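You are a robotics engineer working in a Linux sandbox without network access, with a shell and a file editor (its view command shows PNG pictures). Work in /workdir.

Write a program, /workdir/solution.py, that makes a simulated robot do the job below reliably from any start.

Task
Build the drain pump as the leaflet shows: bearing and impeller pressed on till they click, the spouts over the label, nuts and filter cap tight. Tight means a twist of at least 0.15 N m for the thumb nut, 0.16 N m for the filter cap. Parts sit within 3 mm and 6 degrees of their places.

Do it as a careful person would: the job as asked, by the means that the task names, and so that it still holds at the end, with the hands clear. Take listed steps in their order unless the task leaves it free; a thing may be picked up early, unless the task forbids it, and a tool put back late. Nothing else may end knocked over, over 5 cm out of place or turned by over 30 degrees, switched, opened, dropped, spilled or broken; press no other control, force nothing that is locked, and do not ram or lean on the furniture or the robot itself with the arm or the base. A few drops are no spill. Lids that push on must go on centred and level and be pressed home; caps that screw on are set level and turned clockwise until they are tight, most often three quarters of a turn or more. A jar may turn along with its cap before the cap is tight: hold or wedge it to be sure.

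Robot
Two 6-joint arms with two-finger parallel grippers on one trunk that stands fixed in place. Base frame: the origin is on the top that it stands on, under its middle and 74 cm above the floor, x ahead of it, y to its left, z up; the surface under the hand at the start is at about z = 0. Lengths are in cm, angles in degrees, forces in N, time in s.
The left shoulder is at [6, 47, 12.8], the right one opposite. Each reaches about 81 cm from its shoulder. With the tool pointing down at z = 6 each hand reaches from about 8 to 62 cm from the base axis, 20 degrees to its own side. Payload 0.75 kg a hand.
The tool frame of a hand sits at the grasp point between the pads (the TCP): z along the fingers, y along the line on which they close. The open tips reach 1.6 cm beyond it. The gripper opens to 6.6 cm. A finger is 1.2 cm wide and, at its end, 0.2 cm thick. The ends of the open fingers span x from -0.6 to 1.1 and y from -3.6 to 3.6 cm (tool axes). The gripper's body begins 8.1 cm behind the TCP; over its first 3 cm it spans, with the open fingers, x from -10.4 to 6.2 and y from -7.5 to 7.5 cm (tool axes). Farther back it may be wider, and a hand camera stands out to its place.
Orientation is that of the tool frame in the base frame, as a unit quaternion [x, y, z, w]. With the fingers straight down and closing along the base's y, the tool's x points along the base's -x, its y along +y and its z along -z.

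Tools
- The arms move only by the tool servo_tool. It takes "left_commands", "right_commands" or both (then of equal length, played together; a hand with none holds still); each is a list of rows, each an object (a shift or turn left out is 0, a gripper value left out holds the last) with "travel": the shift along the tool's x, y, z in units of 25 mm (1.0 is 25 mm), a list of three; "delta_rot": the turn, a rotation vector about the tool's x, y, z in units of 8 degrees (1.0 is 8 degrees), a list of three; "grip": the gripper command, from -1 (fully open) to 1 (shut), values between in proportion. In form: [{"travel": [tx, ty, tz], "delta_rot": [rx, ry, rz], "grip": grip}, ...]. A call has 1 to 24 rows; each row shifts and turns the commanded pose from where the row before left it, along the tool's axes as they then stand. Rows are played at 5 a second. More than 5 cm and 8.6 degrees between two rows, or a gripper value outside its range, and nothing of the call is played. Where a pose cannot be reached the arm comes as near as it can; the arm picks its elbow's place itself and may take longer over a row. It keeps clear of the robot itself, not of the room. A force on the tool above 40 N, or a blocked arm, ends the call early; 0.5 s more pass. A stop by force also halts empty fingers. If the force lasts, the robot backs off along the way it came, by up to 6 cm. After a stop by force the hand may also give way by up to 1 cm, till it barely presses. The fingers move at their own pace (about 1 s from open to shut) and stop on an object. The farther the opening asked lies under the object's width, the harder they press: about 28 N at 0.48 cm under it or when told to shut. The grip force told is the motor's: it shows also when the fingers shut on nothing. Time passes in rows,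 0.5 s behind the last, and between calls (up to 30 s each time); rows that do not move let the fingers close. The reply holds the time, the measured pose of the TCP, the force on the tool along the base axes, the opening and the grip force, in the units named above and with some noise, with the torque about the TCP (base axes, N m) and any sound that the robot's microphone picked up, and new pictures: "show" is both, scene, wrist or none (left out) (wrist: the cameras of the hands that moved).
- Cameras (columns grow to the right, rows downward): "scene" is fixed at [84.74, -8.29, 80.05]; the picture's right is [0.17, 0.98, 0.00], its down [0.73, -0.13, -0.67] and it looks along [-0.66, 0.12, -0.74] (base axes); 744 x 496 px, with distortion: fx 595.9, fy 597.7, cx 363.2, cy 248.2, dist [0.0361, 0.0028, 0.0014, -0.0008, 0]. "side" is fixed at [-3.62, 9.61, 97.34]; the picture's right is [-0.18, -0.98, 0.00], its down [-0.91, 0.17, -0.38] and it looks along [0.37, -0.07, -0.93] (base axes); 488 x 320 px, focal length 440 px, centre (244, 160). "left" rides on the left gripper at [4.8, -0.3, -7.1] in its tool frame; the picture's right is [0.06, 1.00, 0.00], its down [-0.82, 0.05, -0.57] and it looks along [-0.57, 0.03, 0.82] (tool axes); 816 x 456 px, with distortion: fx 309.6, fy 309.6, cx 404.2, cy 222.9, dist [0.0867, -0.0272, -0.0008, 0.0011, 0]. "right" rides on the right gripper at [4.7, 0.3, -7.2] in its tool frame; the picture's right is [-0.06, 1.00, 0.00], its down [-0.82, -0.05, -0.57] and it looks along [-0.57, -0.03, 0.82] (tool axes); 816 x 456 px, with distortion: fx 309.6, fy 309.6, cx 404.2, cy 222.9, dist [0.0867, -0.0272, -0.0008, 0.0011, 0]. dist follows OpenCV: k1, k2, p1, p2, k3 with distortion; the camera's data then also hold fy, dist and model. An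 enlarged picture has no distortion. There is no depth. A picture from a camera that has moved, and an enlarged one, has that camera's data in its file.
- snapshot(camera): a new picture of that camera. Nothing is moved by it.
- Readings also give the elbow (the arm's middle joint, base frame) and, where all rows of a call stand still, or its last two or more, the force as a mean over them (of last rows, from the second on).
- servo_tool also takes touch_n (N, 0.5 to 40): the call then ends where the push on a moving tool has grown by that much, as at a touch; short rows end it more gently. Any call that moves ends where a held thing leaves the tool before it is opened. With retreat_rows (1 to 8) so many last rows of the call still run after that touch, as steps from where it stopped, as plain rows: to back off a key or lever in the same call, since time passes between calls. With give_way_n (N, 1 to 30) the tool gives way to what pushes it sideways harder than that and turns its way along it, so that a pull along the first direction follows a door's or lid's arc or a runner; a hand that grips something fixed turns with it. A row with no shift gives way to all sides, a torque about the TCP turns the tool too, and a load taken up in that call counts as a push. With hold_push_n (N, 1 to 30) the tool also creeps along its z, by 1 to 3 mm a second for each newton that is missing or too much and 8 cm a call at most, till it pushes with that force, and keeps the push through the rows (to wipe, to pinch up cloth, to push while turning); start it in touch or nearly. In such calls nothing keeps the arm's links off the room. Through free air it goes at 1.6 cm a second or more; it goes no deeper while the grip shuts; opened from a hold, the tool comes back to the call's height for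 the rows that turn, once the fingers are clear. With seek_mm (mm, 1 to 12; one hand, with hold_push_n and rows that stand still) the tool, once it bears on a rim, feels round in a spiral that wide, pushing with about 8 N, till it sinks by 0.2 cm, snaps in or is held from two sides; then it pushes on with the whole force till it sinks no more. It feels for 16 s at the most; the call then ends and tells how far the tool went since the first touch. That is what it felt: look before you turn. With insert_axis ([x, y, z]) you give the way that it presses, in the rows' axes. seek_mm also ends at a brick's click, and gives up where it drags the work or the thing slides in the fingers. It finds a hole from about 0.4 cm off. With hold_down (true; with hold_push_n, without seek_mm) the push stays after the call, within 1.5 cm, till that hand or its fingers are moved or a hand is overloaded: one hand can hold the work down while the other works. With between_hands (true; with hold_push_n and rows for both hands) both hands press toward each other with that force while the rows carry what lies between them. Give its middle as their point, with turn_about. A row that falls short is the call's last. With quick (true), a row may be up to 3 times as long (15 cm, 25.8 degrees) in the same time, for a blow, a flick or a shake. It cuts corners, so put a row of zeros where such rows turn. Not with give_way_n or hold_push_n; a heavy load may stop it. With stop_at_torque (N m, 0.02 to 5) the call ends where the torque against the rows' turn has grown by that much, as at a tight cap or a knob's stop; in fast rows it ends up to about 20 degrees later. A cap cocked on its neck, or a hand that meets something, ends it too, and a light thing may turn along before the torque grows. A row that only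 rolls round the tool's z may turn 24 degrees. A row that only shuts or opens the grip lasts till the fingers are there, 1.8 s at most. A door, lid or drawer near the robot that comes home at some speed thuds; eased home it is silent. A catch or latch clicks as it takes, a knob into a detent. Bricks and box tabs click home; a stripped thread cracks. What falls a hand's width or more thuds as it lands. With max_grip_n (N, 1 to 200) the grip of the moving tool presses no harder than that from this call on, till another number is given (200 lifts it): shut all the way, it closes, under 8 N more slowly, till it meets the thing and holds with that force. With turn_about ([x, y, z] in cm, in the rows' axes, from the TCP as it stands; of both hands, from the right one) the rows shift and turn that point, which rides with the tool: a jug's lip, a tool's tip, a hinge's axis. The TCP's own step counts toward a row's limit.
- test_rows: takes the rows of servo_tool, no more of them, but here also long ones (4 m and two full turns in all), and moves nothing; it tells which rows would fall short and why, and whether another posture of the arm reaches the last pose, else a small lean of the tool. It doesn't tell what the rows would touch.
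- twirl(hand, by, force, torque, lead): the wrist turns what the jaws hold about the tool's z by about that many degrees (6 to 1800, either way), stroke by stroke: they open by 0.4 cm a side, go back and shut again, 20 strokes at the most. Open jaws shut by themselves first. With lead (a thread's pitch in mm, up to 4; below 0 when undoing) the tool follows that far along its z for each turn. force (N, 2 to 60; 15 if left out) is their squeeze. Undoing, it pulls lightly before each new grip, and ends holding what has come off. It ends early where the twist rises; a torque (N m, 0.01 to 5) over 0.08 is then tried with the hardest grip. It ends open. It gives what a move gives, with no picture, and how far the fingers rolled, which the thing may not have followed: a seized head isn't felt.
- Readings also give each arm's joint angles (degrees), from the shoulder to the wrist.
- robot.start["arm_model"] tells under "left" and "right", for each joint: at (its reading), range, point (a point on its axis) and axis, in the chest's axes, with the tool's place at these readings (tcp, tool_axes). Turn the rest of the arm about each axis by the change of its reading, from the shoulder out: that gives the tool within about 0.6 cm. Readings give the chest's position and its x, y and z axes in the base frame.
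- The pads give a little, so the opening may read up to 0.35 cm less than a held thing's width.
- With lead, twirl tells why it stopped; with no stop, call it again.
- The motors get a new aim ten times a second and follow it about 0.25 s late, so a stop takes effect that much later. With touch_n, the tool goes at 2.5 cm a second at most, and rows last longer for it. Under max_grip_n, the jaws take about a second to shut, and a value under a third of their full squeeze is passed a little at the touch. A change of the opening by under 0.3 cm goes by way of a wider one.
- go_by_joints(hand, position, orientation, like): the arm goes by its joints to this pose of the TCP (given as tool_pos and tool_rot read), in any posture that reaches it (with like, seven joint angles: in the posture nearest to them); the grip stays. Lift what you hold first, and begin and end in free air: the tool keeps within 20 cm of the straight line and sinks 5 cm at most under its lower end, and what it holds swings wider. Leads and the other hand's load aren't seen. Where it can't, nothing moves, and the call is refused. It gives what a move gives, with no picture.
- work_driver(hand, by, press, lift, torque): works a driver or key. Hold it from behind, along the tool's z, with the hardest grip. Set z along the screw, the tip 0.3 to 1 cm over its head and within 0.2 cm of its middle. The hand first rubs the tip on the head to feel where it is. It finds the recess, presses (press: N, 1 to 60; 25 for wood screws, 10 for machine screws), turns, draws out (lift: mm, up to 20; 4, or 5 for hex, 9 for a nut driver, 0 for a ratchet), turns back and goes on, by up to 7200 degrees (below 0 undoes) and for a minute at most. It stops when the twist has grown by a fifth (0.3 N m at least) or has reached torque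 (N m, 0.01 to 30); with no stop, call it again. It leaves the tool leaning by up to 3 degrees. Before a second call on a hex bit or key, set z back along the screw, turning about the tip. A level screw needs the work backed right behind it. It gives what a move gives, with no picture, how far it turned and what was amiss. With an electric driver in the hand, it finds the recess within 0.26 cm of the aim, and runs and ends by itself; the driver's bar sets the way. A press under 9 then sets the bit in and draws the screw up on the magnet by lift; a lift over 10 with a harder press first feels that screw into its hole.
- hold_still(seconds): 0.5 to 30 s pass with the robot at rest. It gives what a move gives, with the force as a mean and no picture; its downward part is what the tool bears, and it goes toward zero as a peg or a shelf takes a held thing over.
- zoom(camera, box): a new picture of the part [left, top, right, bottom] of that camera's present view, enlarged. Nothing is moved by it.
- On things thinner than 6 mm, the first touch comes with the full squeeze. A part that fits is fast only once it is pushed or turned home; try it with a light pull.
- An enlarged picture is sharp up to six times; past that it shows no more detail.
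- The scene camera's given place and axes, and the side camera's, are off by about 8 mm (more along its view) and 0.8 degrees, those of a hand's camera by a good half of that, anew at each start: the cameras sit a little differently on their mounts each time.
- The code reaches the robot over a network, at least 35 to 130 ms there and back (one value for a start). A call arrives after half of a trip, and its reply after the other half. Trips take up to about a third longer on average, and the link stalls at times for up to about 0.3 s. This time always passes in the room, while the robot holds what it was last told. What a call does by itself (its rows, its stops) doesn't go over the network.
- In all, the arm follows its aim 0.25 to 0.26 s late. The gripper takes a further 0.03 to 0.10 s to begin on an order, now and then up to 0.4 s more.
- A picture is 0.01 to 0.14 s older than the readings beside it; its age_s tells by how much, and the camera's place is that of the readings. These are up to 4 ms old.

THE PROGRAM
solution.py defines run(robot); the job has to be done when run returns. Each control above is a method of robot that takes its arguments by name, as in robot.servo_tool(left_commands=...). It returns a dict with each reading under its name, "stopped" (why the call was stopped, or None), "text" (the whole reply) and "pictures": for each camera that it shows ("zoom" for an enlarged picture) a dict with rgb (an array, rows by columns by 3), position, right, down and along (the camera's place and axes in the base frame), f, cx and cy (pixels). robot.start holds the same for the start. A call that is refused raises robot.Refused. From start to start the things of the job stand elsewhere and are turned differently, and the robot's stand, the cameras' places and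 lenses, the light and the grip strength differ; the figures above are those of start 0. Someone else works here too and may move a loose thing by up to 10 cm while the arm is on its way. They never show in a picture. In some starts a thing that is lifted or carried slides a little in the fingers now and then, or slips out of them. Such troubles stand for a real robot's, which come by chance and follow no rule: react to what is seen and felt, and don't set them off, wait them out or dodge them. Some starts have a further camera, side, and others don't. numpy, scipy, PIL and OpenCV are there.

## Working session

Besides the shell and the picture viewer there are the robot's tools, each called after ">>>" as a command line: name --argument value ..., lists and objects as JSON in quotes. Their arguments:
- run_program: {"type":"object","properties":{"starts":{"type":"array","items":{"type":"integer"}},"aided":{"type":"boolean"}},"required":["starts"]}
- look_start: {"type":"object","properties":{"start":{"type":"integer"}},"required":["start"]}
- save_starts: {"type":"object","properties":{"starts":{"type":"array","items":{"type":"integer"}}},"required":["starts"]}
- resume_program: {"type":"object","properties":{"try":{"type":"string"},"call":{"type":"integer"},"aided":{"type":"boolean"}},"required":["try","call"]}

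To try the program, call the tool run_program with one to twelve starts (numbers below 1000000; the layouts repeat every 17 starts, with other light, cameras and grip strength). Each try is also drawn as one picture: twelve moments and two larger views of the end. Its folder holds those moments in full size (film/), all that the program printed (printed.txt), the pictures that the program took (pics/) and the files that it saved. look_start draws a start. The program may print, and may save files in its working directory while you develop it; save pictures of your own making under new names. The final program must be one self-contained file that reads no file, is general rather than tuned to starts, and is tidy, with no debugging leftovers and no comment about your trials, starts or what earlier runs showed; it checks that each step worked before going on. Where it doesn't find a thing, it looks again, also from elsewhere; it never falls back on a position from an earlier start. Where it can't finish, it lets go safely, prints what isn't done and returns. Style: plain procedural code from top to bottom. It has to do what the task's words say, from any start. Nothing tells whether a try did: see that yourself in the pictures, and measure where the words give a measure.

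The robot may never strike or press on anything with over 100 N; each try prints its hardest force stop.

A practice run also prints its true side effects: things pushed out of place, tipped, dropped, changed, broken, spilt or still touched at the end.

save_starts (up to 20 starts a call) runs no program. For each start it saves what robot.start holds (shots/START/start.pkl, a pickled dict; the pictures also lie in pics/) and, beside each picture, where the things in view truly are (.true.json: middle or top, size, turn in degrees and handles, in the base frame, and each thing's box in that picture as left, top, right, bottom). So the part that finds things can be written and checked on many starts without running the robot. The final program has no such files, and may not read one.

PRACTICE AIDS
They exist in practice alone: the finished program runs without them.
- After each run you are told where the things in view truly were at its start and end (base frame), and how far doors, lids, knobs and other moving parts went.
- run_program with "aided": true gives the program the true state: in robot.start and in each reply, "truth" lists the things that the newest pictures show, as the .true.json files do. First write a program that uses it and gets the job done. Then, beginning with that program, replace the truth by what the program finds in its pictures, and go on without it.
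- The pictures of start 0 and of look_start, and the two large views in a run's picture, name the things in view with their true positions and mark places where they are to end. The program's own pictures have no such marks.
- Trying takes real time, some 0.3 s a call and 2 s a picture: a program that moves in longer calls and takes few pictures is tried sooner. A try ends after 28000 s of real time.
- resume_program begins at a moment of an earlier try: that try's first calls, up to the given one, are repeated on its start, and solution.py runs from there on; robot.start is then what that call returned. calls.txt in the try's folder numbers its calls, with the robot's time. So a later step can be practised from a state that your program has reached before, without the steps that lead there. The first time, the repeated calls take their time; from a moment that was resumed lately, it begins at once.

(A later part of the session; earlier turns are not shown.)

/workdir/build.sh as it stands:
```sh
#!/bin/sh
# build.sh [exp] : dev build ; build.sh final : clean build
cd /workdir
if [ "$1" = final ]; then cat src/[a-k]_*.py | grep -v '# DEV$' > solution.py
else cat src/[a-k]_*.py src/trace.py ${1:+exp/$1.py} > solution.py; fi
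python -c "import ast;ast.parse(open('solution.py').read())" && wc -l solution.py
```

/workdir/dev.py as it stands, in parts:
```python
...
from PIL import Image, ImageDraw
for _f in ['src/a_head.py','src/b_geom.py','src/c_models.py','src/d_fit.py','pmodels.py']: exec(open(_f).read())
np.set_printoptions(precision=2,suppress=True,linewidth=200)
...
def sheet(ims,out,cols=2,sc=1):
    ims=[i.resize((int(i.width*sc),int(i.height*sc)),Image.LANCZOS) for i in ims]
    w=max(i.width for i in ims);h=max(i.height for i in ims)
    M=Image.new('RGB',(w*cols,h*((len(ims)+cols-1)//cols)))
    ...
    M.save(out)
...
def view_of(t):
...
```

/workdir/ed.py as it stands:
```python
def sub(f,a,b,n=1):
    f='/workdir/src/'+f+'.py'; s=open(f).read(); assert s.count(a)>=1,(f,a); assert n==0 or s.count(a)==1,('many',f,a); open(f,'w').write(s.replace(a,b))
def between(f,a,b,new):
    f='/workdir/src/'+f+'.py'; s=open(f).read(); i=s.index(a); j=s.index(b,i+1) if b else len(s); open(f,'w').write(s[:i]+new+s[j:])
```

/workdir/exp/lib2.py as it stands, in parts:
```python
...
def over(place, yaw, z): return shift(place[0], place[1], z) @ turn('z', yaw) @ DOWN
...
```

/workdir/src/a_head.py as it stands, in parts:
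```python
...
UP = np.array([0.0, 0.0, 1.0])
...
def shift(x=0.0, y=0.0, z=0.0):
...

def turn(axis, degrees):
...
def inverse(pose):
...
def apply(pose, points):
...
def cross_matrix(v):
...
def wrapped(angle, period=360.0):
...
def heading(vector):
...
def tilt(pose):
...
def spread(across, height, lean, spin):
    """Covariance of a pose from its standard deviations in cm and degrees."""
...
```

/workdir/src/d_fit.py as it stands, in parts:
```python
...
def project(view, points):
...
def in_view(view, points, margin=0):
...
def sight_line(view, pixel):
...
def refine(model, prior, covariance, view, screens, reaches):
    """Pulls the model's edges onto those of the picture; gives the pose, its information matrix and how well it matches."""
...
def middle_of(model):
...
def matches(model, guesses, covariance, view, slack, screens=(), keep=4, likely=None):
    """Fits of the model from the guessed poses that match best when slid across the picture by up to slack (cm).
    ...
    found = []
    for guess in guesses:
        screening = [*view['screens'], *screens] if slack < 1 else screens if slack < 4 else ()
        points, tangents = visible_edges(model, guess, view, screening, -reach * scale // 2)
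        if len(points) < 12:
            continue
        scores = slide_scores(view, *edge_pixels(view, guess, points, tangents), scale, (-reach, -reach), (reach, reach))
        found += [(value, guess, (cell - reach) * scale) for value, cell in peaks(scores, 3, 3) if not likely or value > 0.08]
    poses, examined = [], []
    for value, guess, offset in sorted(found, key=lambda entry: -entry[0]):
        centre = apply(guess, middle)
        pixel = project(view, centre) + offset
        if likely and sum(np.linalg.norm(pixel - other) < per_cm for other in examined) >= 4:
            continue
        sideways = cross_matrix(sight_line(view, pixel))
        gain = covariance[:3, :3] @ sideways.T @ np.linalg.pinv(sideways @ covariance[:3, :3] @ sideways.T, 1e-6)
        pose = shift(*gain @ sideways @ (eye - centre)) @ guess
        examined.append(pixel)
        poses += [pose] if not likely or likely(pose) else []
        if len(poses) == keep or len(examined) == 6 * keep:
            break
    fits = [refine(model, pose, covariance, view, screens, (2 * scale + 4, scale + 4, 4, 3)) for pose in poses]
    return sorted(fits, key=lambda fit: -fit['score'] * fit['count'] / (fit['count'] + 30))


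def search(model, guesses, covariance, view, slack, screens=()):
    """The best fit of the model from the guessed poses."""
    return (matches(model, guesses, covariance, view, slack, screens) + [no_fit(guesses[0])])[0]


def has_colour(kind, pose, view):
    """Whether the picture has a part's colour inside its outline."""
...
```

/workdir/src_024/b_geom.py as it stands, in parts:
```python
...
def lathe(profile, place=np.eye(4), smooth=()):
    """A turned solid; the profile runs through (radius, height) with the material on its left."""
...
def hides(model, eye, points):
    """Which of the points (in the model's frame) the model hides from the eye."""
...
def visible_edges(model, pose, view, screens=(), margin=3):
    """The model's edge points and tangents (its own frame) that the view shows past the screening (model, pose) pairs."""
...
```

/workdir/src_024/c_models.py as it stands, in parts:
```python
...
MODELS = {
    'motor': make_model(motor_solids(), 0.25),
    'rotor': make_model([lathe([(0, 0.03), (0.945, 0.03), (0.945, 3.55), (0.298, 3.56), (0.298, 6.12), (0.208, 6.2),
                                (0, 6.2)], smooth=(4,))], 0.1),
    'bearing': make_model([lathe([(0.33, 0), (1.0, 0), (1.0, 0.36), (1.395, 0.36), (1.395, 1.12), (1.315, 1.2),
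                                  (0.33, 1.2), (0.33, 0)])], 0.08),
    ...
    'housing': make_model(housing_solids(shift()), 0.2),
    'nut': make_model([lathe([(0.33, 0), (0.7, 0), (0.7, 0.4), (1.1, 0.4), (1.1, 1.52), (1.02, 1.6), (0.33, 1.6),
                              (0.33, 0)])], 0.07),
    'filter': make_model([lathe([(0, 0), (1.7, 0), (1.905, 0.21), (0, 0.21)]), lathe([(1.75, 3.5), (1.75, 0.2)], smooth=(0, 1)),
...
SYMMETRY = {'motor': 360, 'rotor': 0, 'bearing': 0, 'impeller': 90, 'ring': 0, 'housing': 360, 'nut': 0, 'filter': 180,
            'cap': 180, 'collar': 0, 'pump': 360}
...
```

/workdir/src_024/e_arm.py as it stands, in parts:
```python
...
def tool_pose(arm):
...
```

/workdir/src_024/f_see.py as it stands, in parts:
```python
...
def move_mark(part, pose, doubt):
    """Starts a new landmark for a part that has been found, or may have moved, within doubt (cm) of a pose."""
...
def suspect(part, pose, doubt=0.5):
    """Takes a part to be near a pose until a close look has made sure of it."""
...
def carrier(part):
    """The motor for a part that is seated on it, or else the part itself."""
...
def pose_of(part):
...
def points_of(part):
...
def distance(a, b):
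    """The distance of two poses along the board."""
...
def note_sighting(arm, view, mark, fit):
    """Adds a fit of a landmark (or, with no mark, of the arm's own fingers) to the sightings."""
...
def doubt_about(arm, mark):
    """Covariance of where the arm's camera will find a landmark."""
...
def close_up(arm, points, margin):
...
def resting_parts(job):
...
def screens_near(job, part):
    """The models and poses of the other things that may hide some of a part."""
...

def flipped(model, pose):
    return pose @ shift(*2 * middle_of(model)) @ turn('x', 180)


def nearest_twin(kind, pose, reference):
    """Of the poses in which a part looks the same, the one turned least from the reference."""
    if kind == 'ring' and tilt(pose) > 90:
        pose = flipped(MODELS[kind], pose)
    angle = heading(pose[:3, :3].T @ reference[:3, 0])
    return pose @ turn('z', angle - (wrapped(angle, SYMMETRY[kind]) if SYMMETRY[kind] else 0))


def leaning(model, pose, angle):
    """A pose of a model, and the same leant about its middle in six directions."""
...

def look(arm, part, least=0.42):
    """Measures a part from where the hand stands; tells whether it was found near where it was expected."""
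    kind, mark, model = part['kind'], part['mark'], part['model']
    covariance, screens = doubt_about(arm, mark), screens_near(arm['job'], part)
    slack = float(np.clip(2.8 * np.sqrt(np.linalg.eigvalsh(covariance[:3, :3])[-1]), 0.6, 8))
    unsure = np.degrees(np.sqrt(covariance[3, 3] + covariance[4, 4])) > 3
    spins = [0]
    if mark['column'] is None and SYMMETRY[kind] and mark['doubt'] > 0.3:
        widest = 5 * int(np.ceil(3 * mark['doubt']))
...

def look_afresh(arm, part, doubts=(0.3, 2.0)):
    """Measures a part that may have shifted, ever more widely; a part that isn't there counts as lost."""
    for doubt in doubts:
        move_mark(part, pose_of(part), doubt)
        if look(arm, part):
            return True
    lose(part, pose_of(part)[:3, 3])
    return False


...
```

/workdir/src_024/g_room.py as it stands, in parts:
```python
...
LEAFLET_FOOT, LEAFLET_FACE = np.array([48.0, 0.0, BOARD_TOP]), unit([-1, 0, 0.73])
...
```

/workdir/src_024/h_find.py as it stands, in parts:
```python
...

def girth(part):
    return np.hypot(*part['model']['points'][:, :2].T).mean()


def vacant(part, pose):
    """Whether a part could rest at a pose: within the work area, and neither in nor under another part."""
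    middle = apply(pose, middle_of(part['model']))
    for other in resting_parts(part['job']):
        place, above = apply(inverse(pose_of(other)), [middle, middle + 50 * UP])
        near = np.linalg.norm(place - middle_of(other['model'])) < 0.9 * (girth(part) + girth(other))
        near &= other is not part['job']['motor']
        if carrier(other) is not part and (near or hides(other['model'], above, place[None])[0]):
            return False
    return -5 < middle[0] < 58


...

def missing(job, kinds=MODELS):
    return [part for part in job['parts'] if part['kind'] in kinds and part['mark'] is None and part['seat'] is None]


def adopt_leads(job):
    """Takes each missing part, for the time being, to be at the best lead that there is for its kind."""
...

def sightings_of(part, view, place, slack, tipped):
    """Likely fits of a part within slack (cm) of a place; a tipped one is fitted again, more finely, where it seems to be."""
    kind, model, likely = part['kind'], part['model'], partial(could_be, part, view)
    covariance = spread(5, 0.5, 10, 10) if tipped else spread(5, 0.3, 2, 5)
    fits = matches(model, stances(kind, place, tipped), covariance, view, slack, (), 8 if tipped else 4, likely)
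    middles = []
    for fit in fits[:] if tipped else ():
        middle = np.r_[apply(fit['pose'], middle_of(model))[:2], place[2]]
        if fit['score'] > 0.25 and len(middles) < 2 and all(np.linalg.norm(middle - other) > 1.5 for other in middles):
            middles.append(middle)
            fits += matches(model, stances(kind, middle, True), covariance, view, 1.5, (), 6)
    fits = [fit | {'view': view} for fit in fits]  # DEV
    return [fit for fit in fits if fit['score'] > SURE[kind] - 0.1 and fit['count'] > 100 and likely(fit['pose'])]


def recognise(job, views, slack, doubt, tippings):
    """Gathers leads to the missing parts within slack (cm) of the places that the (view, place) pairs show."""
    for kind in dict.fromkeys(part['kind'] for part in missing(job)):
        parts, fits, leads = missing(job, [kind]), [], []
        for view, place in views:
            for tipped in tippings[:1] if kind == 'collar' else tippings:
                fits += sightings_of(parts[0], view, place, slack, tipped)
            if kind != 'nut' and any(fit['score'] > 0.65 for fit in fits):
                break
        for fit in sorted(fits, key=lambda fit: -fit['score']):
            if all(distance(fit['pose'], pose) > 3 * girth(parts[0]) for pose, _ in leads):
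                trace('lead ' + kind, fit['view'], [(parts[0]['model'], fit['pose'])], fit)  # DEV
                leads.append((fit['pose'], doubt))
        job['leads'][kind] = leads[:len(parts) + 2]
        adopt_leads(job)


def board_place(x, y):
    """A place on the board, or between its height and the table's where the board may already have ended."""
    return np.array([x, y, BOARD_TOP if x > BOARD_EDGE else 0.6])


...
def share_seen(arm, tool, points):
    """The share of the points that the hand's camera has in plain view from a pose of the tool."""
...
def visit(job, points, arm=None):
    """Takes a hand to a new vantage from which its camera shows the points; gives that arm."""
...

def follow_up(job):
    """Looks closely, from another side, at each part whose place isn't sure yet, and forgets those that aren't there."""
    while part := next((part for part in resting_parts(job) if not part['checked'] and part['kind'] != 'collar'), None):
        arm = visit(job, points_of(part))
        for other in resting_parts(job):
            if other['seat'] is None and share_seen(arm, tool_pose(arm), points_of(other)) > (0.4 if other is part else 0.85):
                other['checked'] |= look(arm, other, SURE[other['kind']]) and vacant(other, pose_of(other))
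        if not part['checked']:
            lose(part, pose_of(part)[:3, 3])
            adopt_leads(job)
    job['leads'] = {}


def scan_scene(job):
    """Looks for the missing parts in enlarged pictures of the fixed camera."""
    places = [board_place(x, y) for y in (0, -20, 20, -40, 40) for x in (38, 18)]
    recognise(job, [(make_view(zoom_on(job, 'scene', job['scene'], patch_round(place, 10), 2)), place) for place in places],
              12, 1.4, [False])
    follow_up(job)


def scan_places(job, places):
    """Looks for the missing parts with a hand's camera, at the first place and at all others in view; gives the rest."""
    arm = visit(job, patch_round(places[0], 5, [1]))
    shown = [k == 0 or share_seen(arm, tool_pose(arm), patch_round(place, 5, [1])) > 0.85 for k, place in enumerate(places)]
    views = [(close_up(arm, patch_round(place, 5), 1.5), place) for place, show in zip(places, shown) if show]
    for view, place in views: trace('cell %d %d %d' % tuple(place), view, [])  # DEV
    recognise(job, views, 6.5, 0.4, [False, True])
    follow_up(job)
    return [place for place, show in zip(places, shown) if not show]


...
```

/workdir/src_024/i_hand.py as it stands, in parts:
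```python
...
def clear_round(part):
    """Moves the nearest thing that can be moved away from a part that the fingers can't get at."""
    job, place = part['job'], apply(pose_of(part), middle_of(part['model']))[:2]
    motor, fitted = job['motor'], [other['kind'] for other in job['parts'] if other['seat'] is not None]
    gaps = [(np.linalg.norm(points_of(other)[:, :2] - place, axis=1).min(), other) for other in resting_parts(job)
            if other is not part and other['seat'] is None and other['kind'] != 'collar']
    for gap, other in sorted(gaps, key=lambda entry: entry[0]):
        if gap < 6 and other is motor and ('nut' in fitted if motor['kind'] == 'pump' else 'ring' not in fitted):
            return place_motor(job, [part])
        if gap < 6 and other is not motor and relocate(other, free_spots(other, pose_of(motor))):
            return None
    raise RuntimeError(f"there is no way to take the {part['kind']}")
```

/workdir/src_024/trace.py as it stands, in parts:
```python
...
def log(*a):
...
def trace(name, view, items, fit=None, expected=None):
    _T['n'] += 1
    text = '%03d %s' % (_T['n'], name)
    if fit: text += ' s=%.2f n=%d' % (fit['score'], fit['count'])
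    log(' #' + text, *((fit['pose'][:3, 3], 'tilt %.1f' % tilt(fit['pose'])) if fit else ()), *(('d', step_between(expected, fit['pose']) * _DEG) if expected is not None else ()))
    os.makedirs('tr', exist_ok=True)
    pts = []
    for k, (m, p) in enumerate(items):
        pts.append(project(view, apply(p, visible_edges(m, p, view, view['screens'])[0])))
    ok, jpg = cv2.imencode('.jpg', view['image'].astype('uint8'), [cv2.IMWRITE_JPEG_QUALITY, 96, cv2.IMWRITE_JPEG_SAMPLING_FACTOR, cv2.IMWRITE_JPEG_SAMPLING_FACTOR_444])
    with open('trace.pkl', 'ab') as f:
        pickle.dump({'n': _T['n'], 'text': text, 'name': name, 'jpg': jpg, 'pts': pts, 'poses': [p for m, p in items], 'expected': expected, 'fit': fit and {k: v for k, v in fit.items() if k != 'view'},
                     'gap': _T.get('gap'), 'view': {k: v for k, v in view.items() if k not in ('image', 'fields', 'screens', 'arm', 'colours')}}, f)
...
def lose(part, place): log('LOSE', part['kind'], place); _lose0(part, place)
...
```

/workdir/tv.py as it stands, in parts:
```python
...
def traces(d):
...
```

View /workdir/pics/m.png

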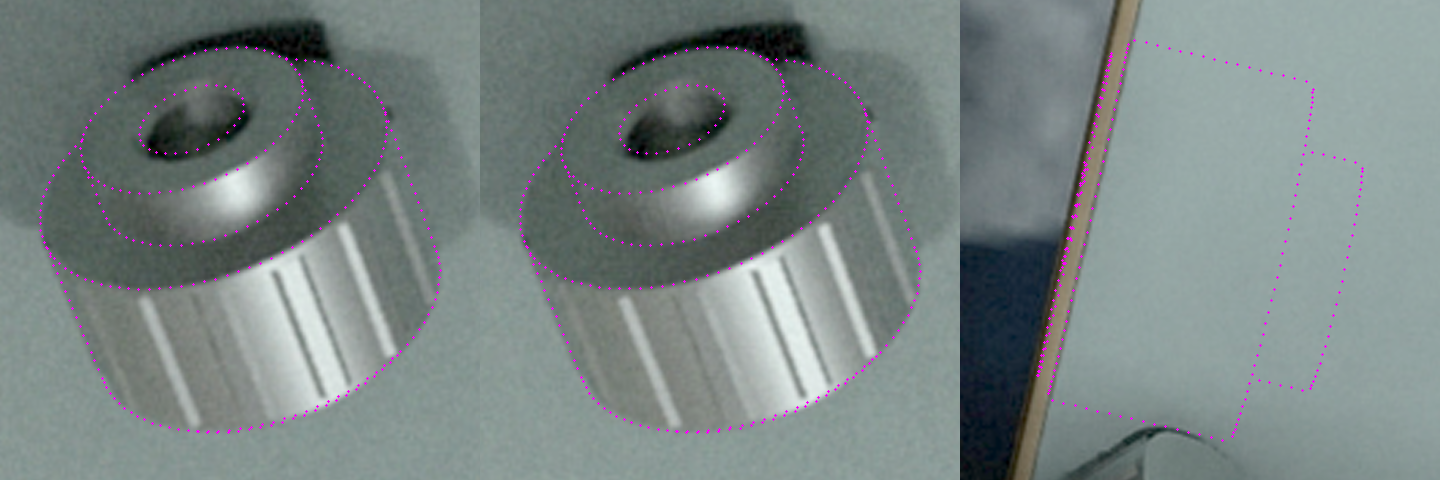

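```bash
cd /workdir && PYTHONPATH=. python - <<'E'
from ed import *
sub('c_models',"lathe([(0.33, 0), (0.7, 0), (0.7, 0.4), (1.1, 0.4), (1.1, 1.52), (1.02, 1.6), (0.33, 1.6),\n                              (0.33, 0)])","lathe([(0.33, 0.05), (0.7, 0), (0.7, 0.4), (1.1, 0.4), (1.1, 1.52), (1.02, 1.6), (0.33, 1.6),\n                              (0.33, 0.05)])")
sub('f_see','''def flipped(model, pose):
    return pose @ shift(*2 * middle_of(model)) @ turn('x', 180)
''','''def flipped(model, pose):
    """The pose turned end for end about the middle of the model's widest section."""
    radii = np.hypot(*model['points'][:, :2].T)
    heights = model['points'][radii > 0.9 * radii.max(), 2]
    return pose @ shift(z=heights.min() + heights.max()) @ turn('x', 180)
''')
between('f_see','def look(arm, part','def look_afresh','''def look(arm, part):
    """Measures a part from where the hand stands; gives the proof of its being near where it was expected, or else 0."""
    kind, mark, model = part['kind'], part['mark'], part['model']
    covariance, screens = doubt_about(arm, mark), screens_near(arm['job'], part)
    slack = float(np.clip(2.8 * np.sqrt(np.linalg.eigvalsh(covariance[:3, :3])[-1]), 0.6, 8))
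    unsure = np.degrees(np.sqrt(covariance[3, 3] + covariance[4, 4])) > 3
    spins = [0]
    if mark['column'] is None and SYMMETRY[kind] and mark['doubt'] > 0.3:
        widest = 5 * int(np.ceil(3 * mark['doubt']))
        spins = range(-widest, widest + 1, 5) if SYMMETRY[kind] == 360 else range(0, SYMMETRY[kind], 6)
    guesses = [mark['pose'] @ turn('z', spin) for spin in spins] + (leaning(model, mark['pose'], 7) if unsure else [])
    view = close_up(arm, points_of(part), 0.7 * slack + 0.3)
    fits = [fit for fit in matches(model, guesses, covariance, view, slack, screens)
            if slack < 2.5 or has_colour(kind, fit['pose'], view)]
    if fits and (slack > 2.5 or unsure or not part['checked']):
        rough = max(fits, key=lambda fit: fit['proof'])
        trace('rough ' + kind, view, [(model, rough['pose'])], rough, mark['pose'])  # DEV
        rivals = [rough['pose']] + [flipped(model, rough['pose'])] * (not part['checked'] and SYMMETRY[kind] < 360)
        view = close_up(arm, np.vstack([apply(pose, model['points']) for pose in rivals]), 0.8)
        fits = [search(model, leaning(model, pose, 4)[:7 if unsure else 1], covariance, view, 0.8, screens) for pose in rivals]
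        log('   rivals', *[float(fit['proof']) for fit in fits])  # DEV
        fits.sort(key=lambda fit: -fit['proof'])
    trace(kind, view, [(model, fit['pose']) for fit in fits[:1]], *((fits[0], mark['pose']) if fits else ()))  # DEV
    if not fits or fits[0]['score'] < (0.3 if 45 < tilt(mark['pose']) < 135 else 0.42) or fits[0]['proof'] < 0.15:
        return 0.0
    fit = fits[0] | {'pose': nearest_twin(kind, fits[0]['pose'], mark['pose'])}
    if mark['column'] is None or distance(fit['pose'], mark['pose']) > slack or tilt(inverse(mark['pose']) @ fit['pose']) > 20:
        move_mark(part, fit['pose'], 0.3)
    note_sighting(arm, view, part['mark'], fit)
    return fit['proof']


''')
sub('f_see',"if kind == 'ring' and tilt(pose) > 90:","if kind in ('ring', 'collar') and tilt(pose) > 90:")
sub('trace',"text += ' s=%.2f n=%d' % (fit['score'], fit['count'])","text += ' s=%.2f p=%.2f n=%d' % (fit['score'], fit['proof'], fit['count'])")

between('h_find','SURE = ','def girth','''# The least proof that may be a part; the dark rotor shows poorly in the hand's shadow.
FAIR_PROOF = dict.fromkeys(MODELS, 0.42) | {'motor': 0.38, 'pump': 0.38, 'rotor': 0.36, 'nut': 0.46, 'cap': 0.47}
PLAIN_PROOF = 0.62


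def stances(kind, place, tipped):
    """The poses in which a part may rest at a place: standing, or else leaning on something or fallen over."""
    spins = [turn('z', spin) for spin in range(0, SYMMETRY[kind] or 1, 6 if SYMMETRY[kind] == 360 else 15)]
    if not tipped:
        return [shift(*place) @ shift(z=0.4 * (kind == 'ring')) @ spin for spin in spins]
    astride = [shift(*place) @ turn('y', -9) @ spin for spin in spins]
    if kind in ('motor', 'pump'):
        return astride
    turns = [turn('z', way) @ turn('y', angle) for angle, step in ((20, 45), (40, 30), (62, 24), (90, 20), (180, 360))
             for way in range(0, 360, step)]
    poses = [lean @ spin @ shift(*-middle_of(MODELS[kind])) for lean in turns for spin in spins[::5 if kind == 'housing' else 3]]
    return astride + [shift(*place) @ shift(z=-apply(pose, MODELS[kind]['points'])[:, 2].min()) @ pose for pose in poses]


''')
between('h_find','def vacant','def missing','''def centre_of(part, pose=None):
    return apply(pose_of(part) if pose is None else pose, middle_of(part['model']))


def vacant(part, pose):
    """Whether a part could rest at a pose: within the work area, short of the leaflet, and neither in nor under another part."""
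    middle = centre_of(part, pose)
    for other in resting_parts(part['job']):
        place, above = apply(inverse(pose_of(other)), [middle, middle + 50 * UP])
        near = other is not part['job']['motor'] and np.linalg.norm(middle - centre_of(other)) < 0.9 * (girth(part) + girth(other))
        if carrier(other) is not part and (near or hides(other['model'], above, place[None])[0]):
            return False
    return -5 < middle[0] < (LEAFLET_FOOT[0] + 1.5 if abs(middle[1]) < 25 else 58)


def could_be(part, view, pose):
    """Whether a view may show a part at a pose: its colour is there, the place is vacant, and no known part is taken for it."""
    eye = view['pose'][:3, 3]
    alike = [eye + 2 * (centre_of(other) - eye) for other in resting_parts(part['job'])
             if other['checked'] and other['kind'] != 'collar' and 0.6 < girth(other) / girth(part) < 1.7 and girth(part) < 1]
    covers = hides(part['model'], apply(inverse(pose), eye), apply(inverse(pose), np.reshape(alike, (-1, 3)))).any()
    return not covers and has_colour(part['kind'], pose, view) and vacant(part, pose)


''')
between('h_find','def sightings_of','def board_place','''def sightings_of(part, view, place, slack, tipped):
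    """Likely fits of a part within slack (cm) of a place; a tipped one is fitted again, more finely, where it seems to be."""
    kind, model, likely = part['kind'], part['model'], partial(could_be, part, view)
    covariance = spread(5, 0.5, 10, 10) if tipped else spread(5, 0.3, 2, 5)
    fits = matches(model, stances(kind, place, tipped), covariance, view, slack, (), 10 if tipped else 4, likely)
    middles = []
    for fit in sorted(fits, key=lambda fit: -fit['proof']) if tipped else ():
        middle = np.r_[centre_of(part, fit['pose'])[:2], place[2]]
        if fit['proof'] > 0.2 and len(middles) < 2 and all(np.linalg.norm(middle - other) > 2 * girth(part) for other in middles):
            middles.append(middle)
            spun = [fit['pose'] @ turn('z', spin) for spin in range(0, SYMMETRY[kind], 6)]
            others = [] if SYMMETRY[kind] == 360 else stances(kind, middle, True) + [flipped(model, fit['pose'])]
            fits += matches(model, spun + others, covariance, view, 1.5, (), 6)
    fits = [fit | {'view': view} for fit in fits]  # DEV
    return [fit for fit in fits if fit['proof'] > FAIR_PROOF[kind] and likely(fit['pose'])]


def recognise(job, views, slack, doubt, tippings):
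    """Gathers leads to the missing parts within slack (cm) of the places that the (view, place) pairs show."""
    for kind in dict.fromkeys(part['kind'] for part in missing(job)):
        parts, fits, leads = missing(job, [kind]), [], []
        for tipped in tippings[:1] if kind == 'collar' else tippings:
            for view, place in views:
                if kind == 'nut' or all(fit['proof'] < 0.66 for fit in fits):
                    fits += sightings_of(parts[0], view, place, slack, tipped)
        for fit in sorted(fits, key=lambda fit: -fit['proof']):
            if all(distance(fit['pose'], pose) > 3 * girth(parts[0]) for pose, _ in leads):
                trace('lead ' + kind, fit['view'], [(parts[0]['model'], fit['pose'])], fit)  # DEV
                leads.append((fit['pose'], doubt))
        job['leads'][kind] = leads[:len(parts) + 2]
        adopt_leads(job)


''')
between('h_find','def follow_up','def scan_scene','''def confirm(arm, part):
    """Looks at a part; it is sure once it shows plainly, or fairly and just as it did before. Tells whether it may be there."""
    before, doubt = pose_of(part), part['mark']['doubt']
    proof = look(arm, part) * vacant(part, pose_of(part))
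    steady = (np.linalg.norm(centre_of(part) - centre_of(part, before)) < 0.4 + 2 * doubt
              and tilt(inverse(before) @ pose_of(part)) < 12)
    part['checked'] |= proof > (FAIR_PROOF[part['kind']] if steady else PLAIN_PROOF)
    return proof > FAIR_PROOF[part['kind']]


def follow_up(job):
    """Looks closely, from other sides, at each part whose place isn't sure yet, and forgets those that aren't there."""
    while part := next((part for part in resting_parts(job) if not part['checked'] and part['kind'] != 'collar'), None):
        for _ in range(3):
            arm, hopeful = visit(job, points_of(part)), False
            for other in resting_parts(job):
                if other['seat'] is None and share_seen(arm, tool_pose(arm), points_of(other)) > (0.4 if other is part else 0.85):
                    hopeful |= confirm(arm, other) and other is part
            if part['checked'] or not hopeful:
                break
        if not part['checked']:
            lose(part, pose_of(part)[:3, 3])
            adopt_leads(job)
    job['leads'] = {}


''')
sub('i_hand',"apply(pose_of(part), middle_of(part['model']))[:2]","centre_of(part)[:2]")
E
./build.sh; cat > rt.py <<'E'
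# recall of tipped recognition on traced cells
from rc import *
import time,re
print({k:round(girth({'model':m}),2) for k,m in MODELS.items()})
CASES=[('024_start0','rotor',(32,13.7,1.9),152,1e9),('024_start5','rotor',(31.1,10.8,1.9),240,1e9),('024_start15','rotor',(30.8,-3.9,2.2),156,640),
 ('024_start2','nut',(15.7,15.7,2),250,1e9),('024_start11','nut',(41.4,-18,2),270,1e9),('024_start16','housing',(29.1,-9,6),206,420)]
sel=sys.argv[1:]
for run,kind,mid,a,b in CASES:
    if sel and kind not in sel: continue
    T=traces('runs/'+run); calls={int(m[2]):int(m[1]) for l in open('runs/%s/log.txt'%run) if (m:=re.match(r'\[(\d+) \d+s\] +#(\d+) ',l))}
    job={'parts':[],'arms':[],'motor':None}; part={'job':job,'kind':kind,'model':MODELS[kind]}; mid=np.array(mid)
    for n,t in T.items():
        if not t['name'].startswith('cell') or not a<calls[n]<b: continue
        c=[float(x) for x in t['name'].split()[1:]]; place=board_place(*c[:2]) if c[2]<2 else np.array(c)+(0,0,.5); v=view_of(t)
        if np.abs(place-mid)[:2].max()>6 or not in_view(v,mid,20): continue
        if hides(v['screens'][0][0],apply(inverse(v['tool']),v['pose'][:3,3]),apply(inverse(v['tool']),mid[None]))[0]: continue
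        t0=time.time(); fits=sorted(sightings_of(part,v,place,6.5,True),key=lambda f:-f['proof'])
        print(run,n,t['name'],'%.1fs'%(time.time()-t0),' | '.join('%s %.2f t%d'%('OK' if np.linalg.norm((centre_of(part,f['pose'])-mid)[:2])<(2.5 if kind=='housing' else 1.2) else 'no',f['proof'],tilt(f['pose'])) for f in fits[:4]))
E
python rt.py
```

```text
1970 solution.py
{'motor': np.float64(4.75), 'rotor': np.float64(0.8), 'bearing': np.float64(1.16), 'impeller': np.float64(1.17), 'ring': np.float64(2.94), 'housing': np.float64(4.31), 'nut': np.float64(0.88), 'filter': np.float64(1.76), 'cap': np.float64(2.45), 'collar': np.float64(1.23), 'pump': np.float64(4.58)}
024_start0 130 cell 33 15 0 1.1s OK 0.41 t76 | OK 0.41 t76 | no 0.39 t87 | no 0.39 t88
024_start0 248 cell 33 15 0 1.1s no 0.49 t95 | OK 0.48 t80 | OK 0.48 t80 | no 0.36 t77
024_start5 413 cell 33 15 0 1.1s 
024_start5 419 cell 33 5 0 1.1s 
024_start15 109 cell 25 0 0 0.9s 
024_start15 151 cell 33 -5 0 0.9s OK 0.44 t47 | no 0.43 t127 | OK 0.42 t47 | OK 0.42 t46
024_start15 335 cell 33 -5 0 0.9s no 0.44 t45 | no 0.44 t45 | no 0.36 t52
024_start15 468 cell 33 -5 0 0.9s no 0.39 t53 | no 0.38 t92 | no 0.36 t88
024_start2 128 cell 13 15 0 1.1s 
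024_start2 336 cell 13 15 0 1.1s OK 0.50 t68 | OK 0.49 t109 | OK 0.49 t114 | OK 0.49 t59
024_start2 434 cell 13 15 0 1.1s OK 0.50 t69 | OK 0.48 t73 | OK 0.48 t59 | OK 0.46 t92
024_start2 575 cell 13 15 0 1.1s 
024_start2 685 cell 13 15 0 1.1s OK 0.54 t68 | OK 0.52 t59 | OK 0.51 t111 | OK 0.49 t87
024_start2 754 cell 13 15 0 1.1s OK 0.54 t107 | OK 0.51 t59 | OK 0.49 t87 | OK 0.46 t93
024_start2 908 cell 13 15 0 1.0s 
024_start11 122 cell 43 -15 0 1.0s OK 0.54 t89 | OK 0.54 t89
024_start16 94 cell 25 -5 0 8.2s 
024_start16 95 cell 33 -5 0 7.1s OK 0.42 t65
024_start16 105 cell 33 -15 0 9.4s OK 0.81 t45 | OK 0.81 t45 | OK 0.61 t45 | OK 0.52 t45
024_start16 141 cell 33 -5 0 8.5s 
024_start16 142 cell 33 -15 0 7.7s 
```

```bash
cd /workdir && cat > rt2.py <<'E'
from rc import *
L=[('024_start0','rotor',(32,13.7,1.9),[130,248]),('024_start5','rotor',(31.1,10.8,1.9),[413,419]),('024_start15','rotor',(30.8,-3.9,2.2),[109,151,335,468]),
 ('024_start2','nut',(15.7,15.7,2),[128,336,434,575,685,754,908])]
ims=[]
for run,kind,mid,ns in L:
    T=traces('runs/'+run); m=MODELS[kind]
    for n in ns:
        v=view_of(T[n]); G=[g for g in stances(kind,np.array([*mid[:2],.9]),True) if abs(tilt(g)-90)<5]
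        f=max(matches(m,G,spread(5,.5,10,10),v,1.2,(),12),key=lambda f:f['proof']); p=f['pose']
        im=(255*(v['image']/255)**.6).astype('uint8'); P=project(v,apply(p,visible_edges(m,p,v)[0])); c=project(v,np.array(mid)); S=280; s=S/2/(v['f']/np.linalg.norm(mid-v['pose'][:3,3])*(4 if kind=='rotor' else 2))
        M=np.array([[s,0,S/2-s*c[0]],[0,s,S/2-s*c[1]]]); im=cv2.warpAffine(im,M,(S,S),flags=cv2.INTER_CUBIC)
        for x,y in P[::2]@M[:,:2].T+M[:,2]: cv2.circle(im,(int(x),int(y)),1,(255,0,255),-1)
        im=Image.fromarray(im); ImageDraw.Draw(im).text((2,2),'%d p%.2f s%.2f t%d g%.1f'%(n,f['proof'],f['score'],tilt(p),v['grain']),fill=(255,255,0),font_size=14); ims.append(im)
sheet(ims,'pics/m.png',5)
E
python rt2.py
```

```text
(no output)
```

View /workdir/pics/m.png

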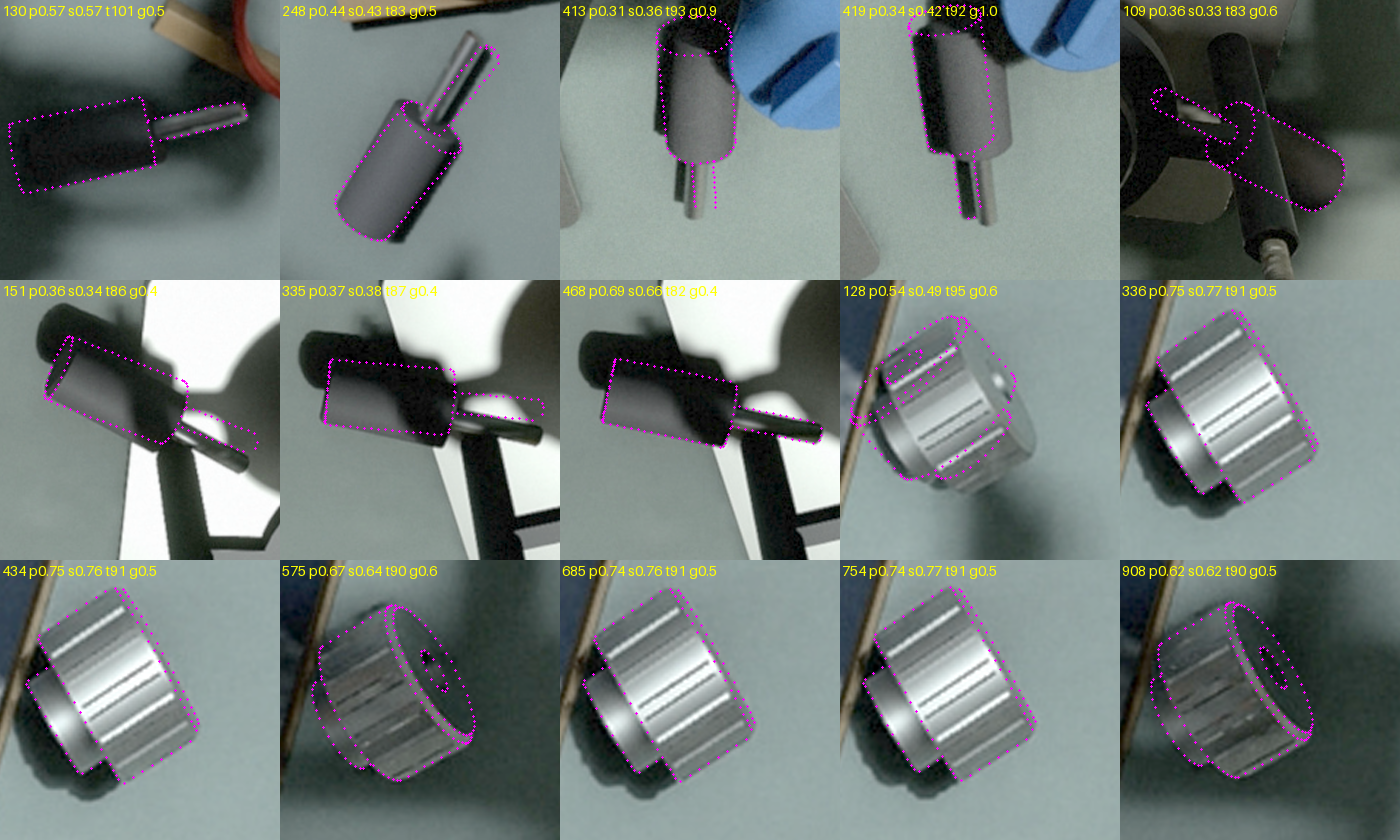

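```bash
cd /workdir && PYTHONPATH=. python - <<'E'
from ed import *
between('h_find','PLAIN_PROOF = ','def girth','''PLAIN_PROOF = 0.62
# The tilts at which a part may rest, each with the number of directions to try.
STANDING, LYING, LEANING = {0: 1}, {90: 48, 180: 1}, {20: 10, 40: 18, 62: 24, 80: 30}


def stances(kind, place, tilts):
    """The poses in which a part may rest at a place with these tilts; a large part may also stand astride the board's edge."""
    spins = [turn('z', spin) for spin in range(0, SYMMETRY[kind] or 1, 6 if SYMMETRY[kind] == 360 else 15)]
    if tilts is STANDING:
        return [shift(*place) @ shift(z=0.4 * (kind == 'ring')) @ spin for spin in spins]
    if SYMMETRY[kind] == 360 and (tilts is LYING or kind != 'housing'):
        return [shift(*place) @ turn('y', -9 if tilts is LYING else -5) @ spin for spin in spins]
    if kind == 'housing':
        tilts, spins = {20: 8, 40: 12, 62: 15, 85: 18, 115: 15, 150: 9, 180: 1}, spins[::5]
    poses = [turn('z', 360 * k / ways) @ turn('y', angle) @ spin @ shift(*-middle_of(MODELS[kind]))
             for angle, ways in tilts.items() for k in range(ways) for spin in spins[::1 if kind == 'housing' else 3]]
    return [shift(*place) @ shift(z=-apply(pose, MODELS[kind]['points'])[:, 2].min()) @ pose for pose in poses]


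''')
between('h_find','def sightings_of','def board_place','''def merit(fit):
    """A fit's proof, less a little if the part would have to lean on something."""
    return fit['proof'] - 0.06 * (abs(wrapped(tilt(fit['pose']), 90)) > 12)


def sightings_of(part, view, place, slack, tilts):
    """Likely fits of a part within slack (cm) of a place; a tipped one is fitted again, more finely, where it seems to be."""
    kind, model, likely = part['kind'], part['model'], partial(could_be, part, view)
    covariance = spread(5, 0.3, 2, 5) if tilts is STANDING else spread(5, 0.5, 10, 10)
    fits, middles = matches(model, stances(kind, place, tilts), covariance, view, slack, (), 4 if tilts is STANDING else 10, likely), []
    for fit in () if tilts is STANDING else sorted(fits, key=merit, reverse=True):
        middle = np.r_[centre_of(part, fit['pose'])[:2], place[2]]
        if fit['proof'] > 0.2 and len(middles) < 2 and all(np.linalg.norm(middle - other) > 2 * girth(part) for other in middles):
            middles.append(middle)
            spun = [fit['pose'] @ turn('z', spin) for spin in range(0, SYMMETRY[kind], 6)]
            others = [] if SYMMETRY[kind] == 360 else stances(kind, middle, tilts) + [flipped(model, fit['pose'])]
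            fits += matches(model, spun + others, covariance, view, 1.5, (), 8)
    fits = [fit | {'view': view} for fit in fits]  # DEV
    return [fit for fit in fits if merit(fit) > FAIR_PROOF[kind] and likely(fit['pose'])]


def recognise(job, views, slack, doubt, postures):
    """Gathers leads to the missing parts within slack (cm) of the places that the (view, place) pairs show."""
    for kind in dict.fromkeys(part['kind'] for part in missing(job)):
        parts, fits, leads = missing(job, [kind]), [], []
        for tilts in postures[:1] if kind == 'collar' else postures:
            for view, place in views:
                if kind == 'nut' or all(merit(fit) < 0.66 for fit in fits):
                    fits += sightings_of(parts[0], view, place, slack, tilts)
        for fit in sorted(fits, key=merit, reverse=True):
            if all(distance(fit['pose'], pose) > 3 * girth(parts[0]) for pose, _ in leads):
                trace('lead ' + kind, fit['view'], [(parts[0]['model'], fit['pose'])], fit)  # DEV
                leads.append((fit['pose'], doubt))
        job['leads'][kind] = leads[:len(parts) + 2]
        adopt_leads(job)


''')
between('h_find','def confirm','def scan_scene','''def confirm(arm, part):
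    """Looks at a part; its place is sure once it shows plainly, or fairly and just as it did before."""
    before, doubt = pose_of(part), part['mark']['doubt']
    proof = look(arm, part) * vacant(part, pose_of(part))
    steady = (np.linalg.norm(centre_of(part) - centre_of(part, before)) < 0.4 + 2 * doubt
              and tilt(inverse(before) @ pose_of(part)) < 12)
    part['checked'] |= proof > (FAIR_PROOF[part['kind']] if steady else PLAIN_PROOF)


def reconsider(arm, part):
    """Tries every stance of a part round the place where it was thought to be; tells whether one of them fits."""
    place, foot = board_place(*centre_of(part)[:2]), points_of(part)[:, 2].min()
    place[2] = foot if foot > 4 else place[2]
    view = close_up(arm, points_of(part), 3)
    fits = [fit for tilts in (STANDING, LYING, LEANING) for fit in sightings_of(part, view, place, 4, tilts)]
    for fit in sorted(fits, key=merit)[-1:]: trace('anew ' + part['kind'], view, [(part['model'], fit['pose'])], fit)  # DEV
    if fits:
        suspect(part, max(fits, key=merit)['pose'], 0.4)
    return bool(fits)


def follow_up(job):
    """Looks closely, from other sides, at each part whose place isn't sure yet, and forgets those that aren't there."""
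    while part := next((part for part in resting_parts(job) if not part['checked'] and part['kind'] != 'collar'), None):
        for attempt in range(3):
            arm = visit(job, points_of(part))
            for other in resting_parts(job):
                if other['seat'] is None and share_seen(arm, tool_pose(arm), points_of(other)) > (0.4 if other is part else 0.85):
                    confirm(arm, other)
            if part['checked'] or attempt == 2 or not reconsider(arm, part):
                break
        if not part['checked']:
            lose(part, pose_of(part)[:3, 3])
            adopt_leads(job)
    job['leads'] = {}


''')
sub('h_find','12, 1.4, [False])','12, 1.4, [STANDING])')
sub('h_find','6.5, 0.4, [False, True])','6.5, 0.4, [STANDING, LYING, LEANING])')
E
./build.sh; sed -i 's/fits=sorted(sightings_of(part,v,place,6.5,True),key=lambda f:-f\[.proof.\])/fits=sorted(sightings_of(part,v,place,6.5,LYING)+sightings_of(part,v,place,6.5,LEANING),key=merit,reverse=True)/' rt.py; python rt.py
```

```text
1987 solution.py
{'motor': np.float64(4.75), 'rotor': np.float64(0.8), 'bearing': np.float64(1.16), 'impeller': np.float64(1.17), 'ring': np.float64(2.94), 'housing': np.float64(4.31), 'nut': np.float64(0.88), 'filter': np.float64(1.76), 'cap': np.float64(2.45), 'collar': np.float64(1.23), 'pump': np.float64(4.58)}
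024_start0 130 cell 33 15 0 1.6s OK 0.58 t101 | OK 0.52 t90 | OK 0.52 t90 | OK 0.52 t90
024_start0 248 cell 33 15 0 1.7s OK 0.73 t92 | OK 0.73 t92 | OK 0.73 t92 | OK 0.73 t92
024_start5 413 cell 33 15 0 1.7s OK 0.45 t84 | OK 0.45 t84 | no 0.38 t96 | no 0.36 t89
024_start5 419 cell 33 5 0 1.7s OK 0.37 t86 | OK 0.37 t86 | OK 0.37 t92 | OK 0.37 t92
024_start15 109 cell 25 0 0 1.7s 
024_start15 151 cell 33 -5 0 1.6s OK 0.73 t84 | OK 0.73 t84 | OK 0.72 t84 | OK 0.71 t84
024_start15 335 cell 33 -5 0 1.6s OK 0.68 t85 | OK 0.67 t85 | no 0.46 t93 | no 0.42 t81
024_start15 468 cell 33 -5 0 1.6s OK 0.69 t85 | OK 0.68 t85 | no 0.44 t93 | no 0.43 t92
024_start2 128 cell 13 15 0 1.9s 
024_start2 336 cell 13 15 0 1.9s OK 0.55 t78 | OK 0.55 t78 | OK 0.56 t103 | OK 0.49 t96
024_start2 434 cell 13 15 0 2.0s OK 0.53 t79 | OK 0.52 t78 | OK 0.57 t107 | OK 0.48 t95
024_start2 575 cell 13 15 0 1.8s 
024_start2 685 cell 13 15 0 3.2s OK 0.54 t78 | OK 0.54 t78 | OK 0.57 t107 | OK 0.50 t96
024_start2 754 cell 13 15 0 2.7s OK 0.53 t78 | OK 0.53 t79 | OK 0.49 t95 | OK 0.53 t107
024_start2 908 cell 13 15 0 1.8s 
024_start11 122 cell 43 -15 0 1.8s OK 0.54 t89 | OK 0.54 t89
024_start16 94 cell 25 -5 0 10.4s 
024_start16 95 cell 33 -5 0 8.9s 
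024_start16 105 cell 33 -15 0 12.8s 
024_start16 141 cell 33 -5 0 11.4s 
024_start16 142 cell 33 -15 0 8.9s 
```

```bash
cd /workdir && PYTHONPATH=. python - <<'E'
from ed import *
between('d_fit','    poses, examined = [], []','def search','''    poses, examined = [], []
    for value, guess, offset in sorted(found, key=lambda entry: -entry[0]):
        centre = apply(guess, middle)
        pixel = project(view, centre) + offset
        rivals = [(np.linalg.norm(pixel - place) / per_cm, other) for place, other in examined if np.linalg.norm(pixel - place) < per_cm]
        twins = [other for apart, other in rivals if apart < 0.25 and np.trace(other[:3, :3].T @ guess[:3, :3]) > 2.95]
        if likely and (twins or slack > 2 and len(rivals) >= 4):
            continue
        sideways = cross_matrix(sight_line(view, pixel))
        gain = covariance[:3, :3] @ sideways.T @ np.linalg.pinv(sideways @ covariance[:3, :3] @ sideways.T, 1e-6)
        pose = shift(*gain @ sideways @ (eye - centre)) @ guess
        examined.append((pixel, guess))
        poses += [pose] if not likely or likely(pose) else []
        if len(poses) == keep or len(examined) == 6 * keep:
            break
    fits = [refine(model, pose, covariance, view, screens, (2 * scale + 4, scale + 4, 4, 3)) for pose in poses]
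    return sorted(fits, key=lambda fit: -fit['score'] * fit['count'] / (fit['count'] + 30))


''')
sub('h_find',"covariance, view, 1.5, (), 8)","covariance, view, 1.5, (), 12, likely)")
E
./build.sh; python rt.py rotor nut; ls runs/024_start16/pics | sed -n '100,125p' | tr '\n' ' '
```

```text
1989 solution.py
{'motor': np.float64(4.75), 'rotor': np.float64(0.8), 'bearing': np.float64(1.16), 'impeller': np.float64(1.17), 'ring': np.float64(2.94), 'housing': np.float64(4.31), 'nut': np.float64(0.88), 'filter': np.float64(1.76), 'cap': np.float64(2.45), 'collar': np.float64(1.23), 'pump': np.float64(4.58)}
024_start0 130 cell 33 15 0 2.6s OK 0.58 t101 | OK 0.52 t90 | OK 0.52 t90 | OK 0.46 t99
024_start0 248 cell 33 15 0 2.9s OK 0.73 t92 | OK 0.73 t92 | OK 0.73 t92 | OK 0.73 t92
024_start5 413 cell 33 15 0 2.3s 
024_start5 419 cell 33 5 0 2.1s OK 0.39 t98 | OK 0.38 t86 | OK 0.37 t92 | OK 0.37 t92
024_start15 109 cell 25 0 0 2.0s no 0.36 t93
024_start15 151 cell 33 -5 0 2.1s OK 0.72 t84 | OK 0.71 t84 | OK 0.71 t84 | OK 0.71 t84
024_start15 335 cell 33 -5 0 3.0s OK 0.68 t85 | OK 0.67 t85 | no 0.46 t93 | no 0.42 t81
024_start15 468 cell 33 -5 0 2.8s OK 0.69 t85 | OK 0.68 t85 | no 0.44 t93 | no 0.43 t92
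024_start2 128 cell 13 15 0 2.5s 
024_start2 336 cell 13 15 0 2.3s OK 0.55 t78 | OK 0.55 t78 | OK 0.56 t103 | OK 0.49 t96
024_start2 434 cell 13 15 0 3.2s OK 0.53 t79 | OK 0.52 t78 | OK 0.57 t107 | OK 0.48 t95
024_start2 575 cell 13 15 0 2.8s 
024_start2 685 cell 13 15 0 2.9s OK 0.54 t78 | OK 0.54 t78 | OK 0.57 t107 | OK 0.50 t96
024_start2 754 cell 13 15 0 3.2s OK 0.53 t78 | OK 0.53 t79 | OK 0.49 t95 | OK 0.53 t107
024_start2 908 cell 13 15 0 3.5s 
024_start11 122 cell 43 -15 0 3.3s OK 0.55 t89 | OK 0.54 t89 | OK 0.54 t89 | OK 0.54 t89
069_zoom.png 075_zoom.json 075_zoom.png 078_zoom.json 078_zoom.png 084_zoom.json 084_zoom.png 085_zoom.json 085_zoom.png 086_zoom.json 086_zoom.png 087_zoom.json 087_zoom.png 088_zoom.json 088_zoom.png 089_zoom.json 089_zoom.png 091_zoom.json 091_zoom.png 095_zoom.json 095_zoom.png 104_zoom.json 104_zoom.png 106_zoom.json 106_zoom.png 117_zoom.json 
```

```bash
cd /workdir && cat > rt3.py <<'E'
from rc import *
T=traces('runs/024_start2'); kind='nut'; m=MODELS[kind]
job={'parts':[],'arms':[],'motor':None}; part={'job':job,'kind':kind,'model':m}
for n in (336,575):
  v=view_of(T[n]); lk=partial(could_be,part,v)
  for place,slack in ((board_place(13,15),6.5),(np.array([15.7,15.7,.6]),1.5),(np.array([15.7,15.7,.9]),1.5)):
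    fits=matches(m,stances(kind,place,LYING),spread(5,.5,10,10),v,slack,(),12,lk)
    print(n,place,slack)
    for f in sorted(fits,key=merit,reverse=True)[:7]: print('   %.2f %.2f'%(f['proof'],f['score']),centre_of(part,f['pose']),'t%d h%d'%(tilt(f['pose']),heading(f['pose'][:3,2])),lk(f['pose']))
E
python rt3.py
```

```text
336 [13.  15.   0.6] 6.5
   0.33 0.59 [14.66 19.26  2.11] t99 h-179 True
   0.28 0.57 [14.87 19.89  0.99] t99 h179 True
   0.27 0.44 [14.74 21.21  2.08] t97 h175 True
   0.27 0.59 [14.92  7.42  1.34] t99 h178 True
   0.26 0.46 [14.8  18.82  1.7 ] t100 h175 True
   0.26 0.46 [14.7  19.8   2.27] t99 h175 True
   0.24 0.54 [16.56  7.46 -0.35] t97 h-163 True
336 [15.7 15.7  0.6] 1.5
   0.74 0.77 [15.16 15.73  2.28] t91 h47 True
   0.51 0.56 [15.4  15.52  2.45] t91 h48 True
   0.51 0.53 [15.67 15.21  1.95] t92 h47 True
   0.51 0.48 [15.17 15.46  2.  ] t86 h-50 True
   0.50 0.57 [15.43 16.02  2.25] t91 h-131 True
   0.49 0.47 [15.38 15.22  1.4 ] t89 h129 True
   0.48 0.52 [14.71 16.12  2.24] t92 h47 True
336 [15.7 15.7  0.9] 1.5
   0.75 0.77 [15.16 15.73  2.29] t91 h47 True
   0.74 0.77 [15.16 15.73  2.29] t91 h47 True
   0.53 0.50 [15.16 15.46  2.01] t86 h-50 True
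   0.53 0.57 [15.44 16.1   2.37] t95 h-130 True
   0.51 0.56 [15.4  15.53  2.47] t91 h48 True
   0.49 0.47 [15.37 15.22  1.44] t89 h128 True
   0.48 0.44 [15.23 16.06  2.23] t88 h-42 True
575 [13.  15.   0.6] 6.5
   0.30 0.52 [14.92 18.12  1.35] t99 h-170 True
   0.30 0.57 [14.85 18.09  1.38] t97 h-176 True
   0.28 0.38 [14.81 18.44  1.79] t81 h13 True
   0.24 0.39 [15.71 18.7   1.9 ] t91 h5 True
   0.24 0.38 [15.75 18.83  2.6 ] t87 h10 True
   0.24 0.43 [14.83 18.33  1.86] t82 h16 True
   0.24 0.36 [14.52  6.3   2.66] t79 h16 True
575 [15.7 15.7  0.6] 1.5
   0.67 0.64 [15.2  15.72  2.12] t90 h48 True
   0.58 0.52 [15.1  15.74  2.  ] t90 h44 True
   0.50 0.46 [15.44 15.91  2.05] t91 h-131 True
   0.43 0.43 [14.92 14.99  2.09] t88 h124 True
   0.39 0.41 [15.15 15.76  1.48] t80 h-146 True
   0.28 0.30 [16.56 16.18  1.08] t91 h-129 True
   0.23 0.33 [17.14 16.68  0.34] t99 h-152 True
575 [15.7 15.7  0.9] 1.5
   0.67 0.64 [15.2  15.73  2.14] t90 h48 True
   0.58 0.52 [15.09 15.75  2.02] t90 h44 True
   0.51 0.47 [15.43 15.94  2.08] t91 h-131 True
   0.43 0.47 [15.29 15.76  1.8 ] t80 h-140 True
   0.43 0.43 [14.92 15.01  2.12] t88 h124 True
   0.30 0.35 [14.46 14.95  2.08] t88 h-164 True
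   0.25 0.28 [16.38 16.7   1.79] t94 h-129 True
```

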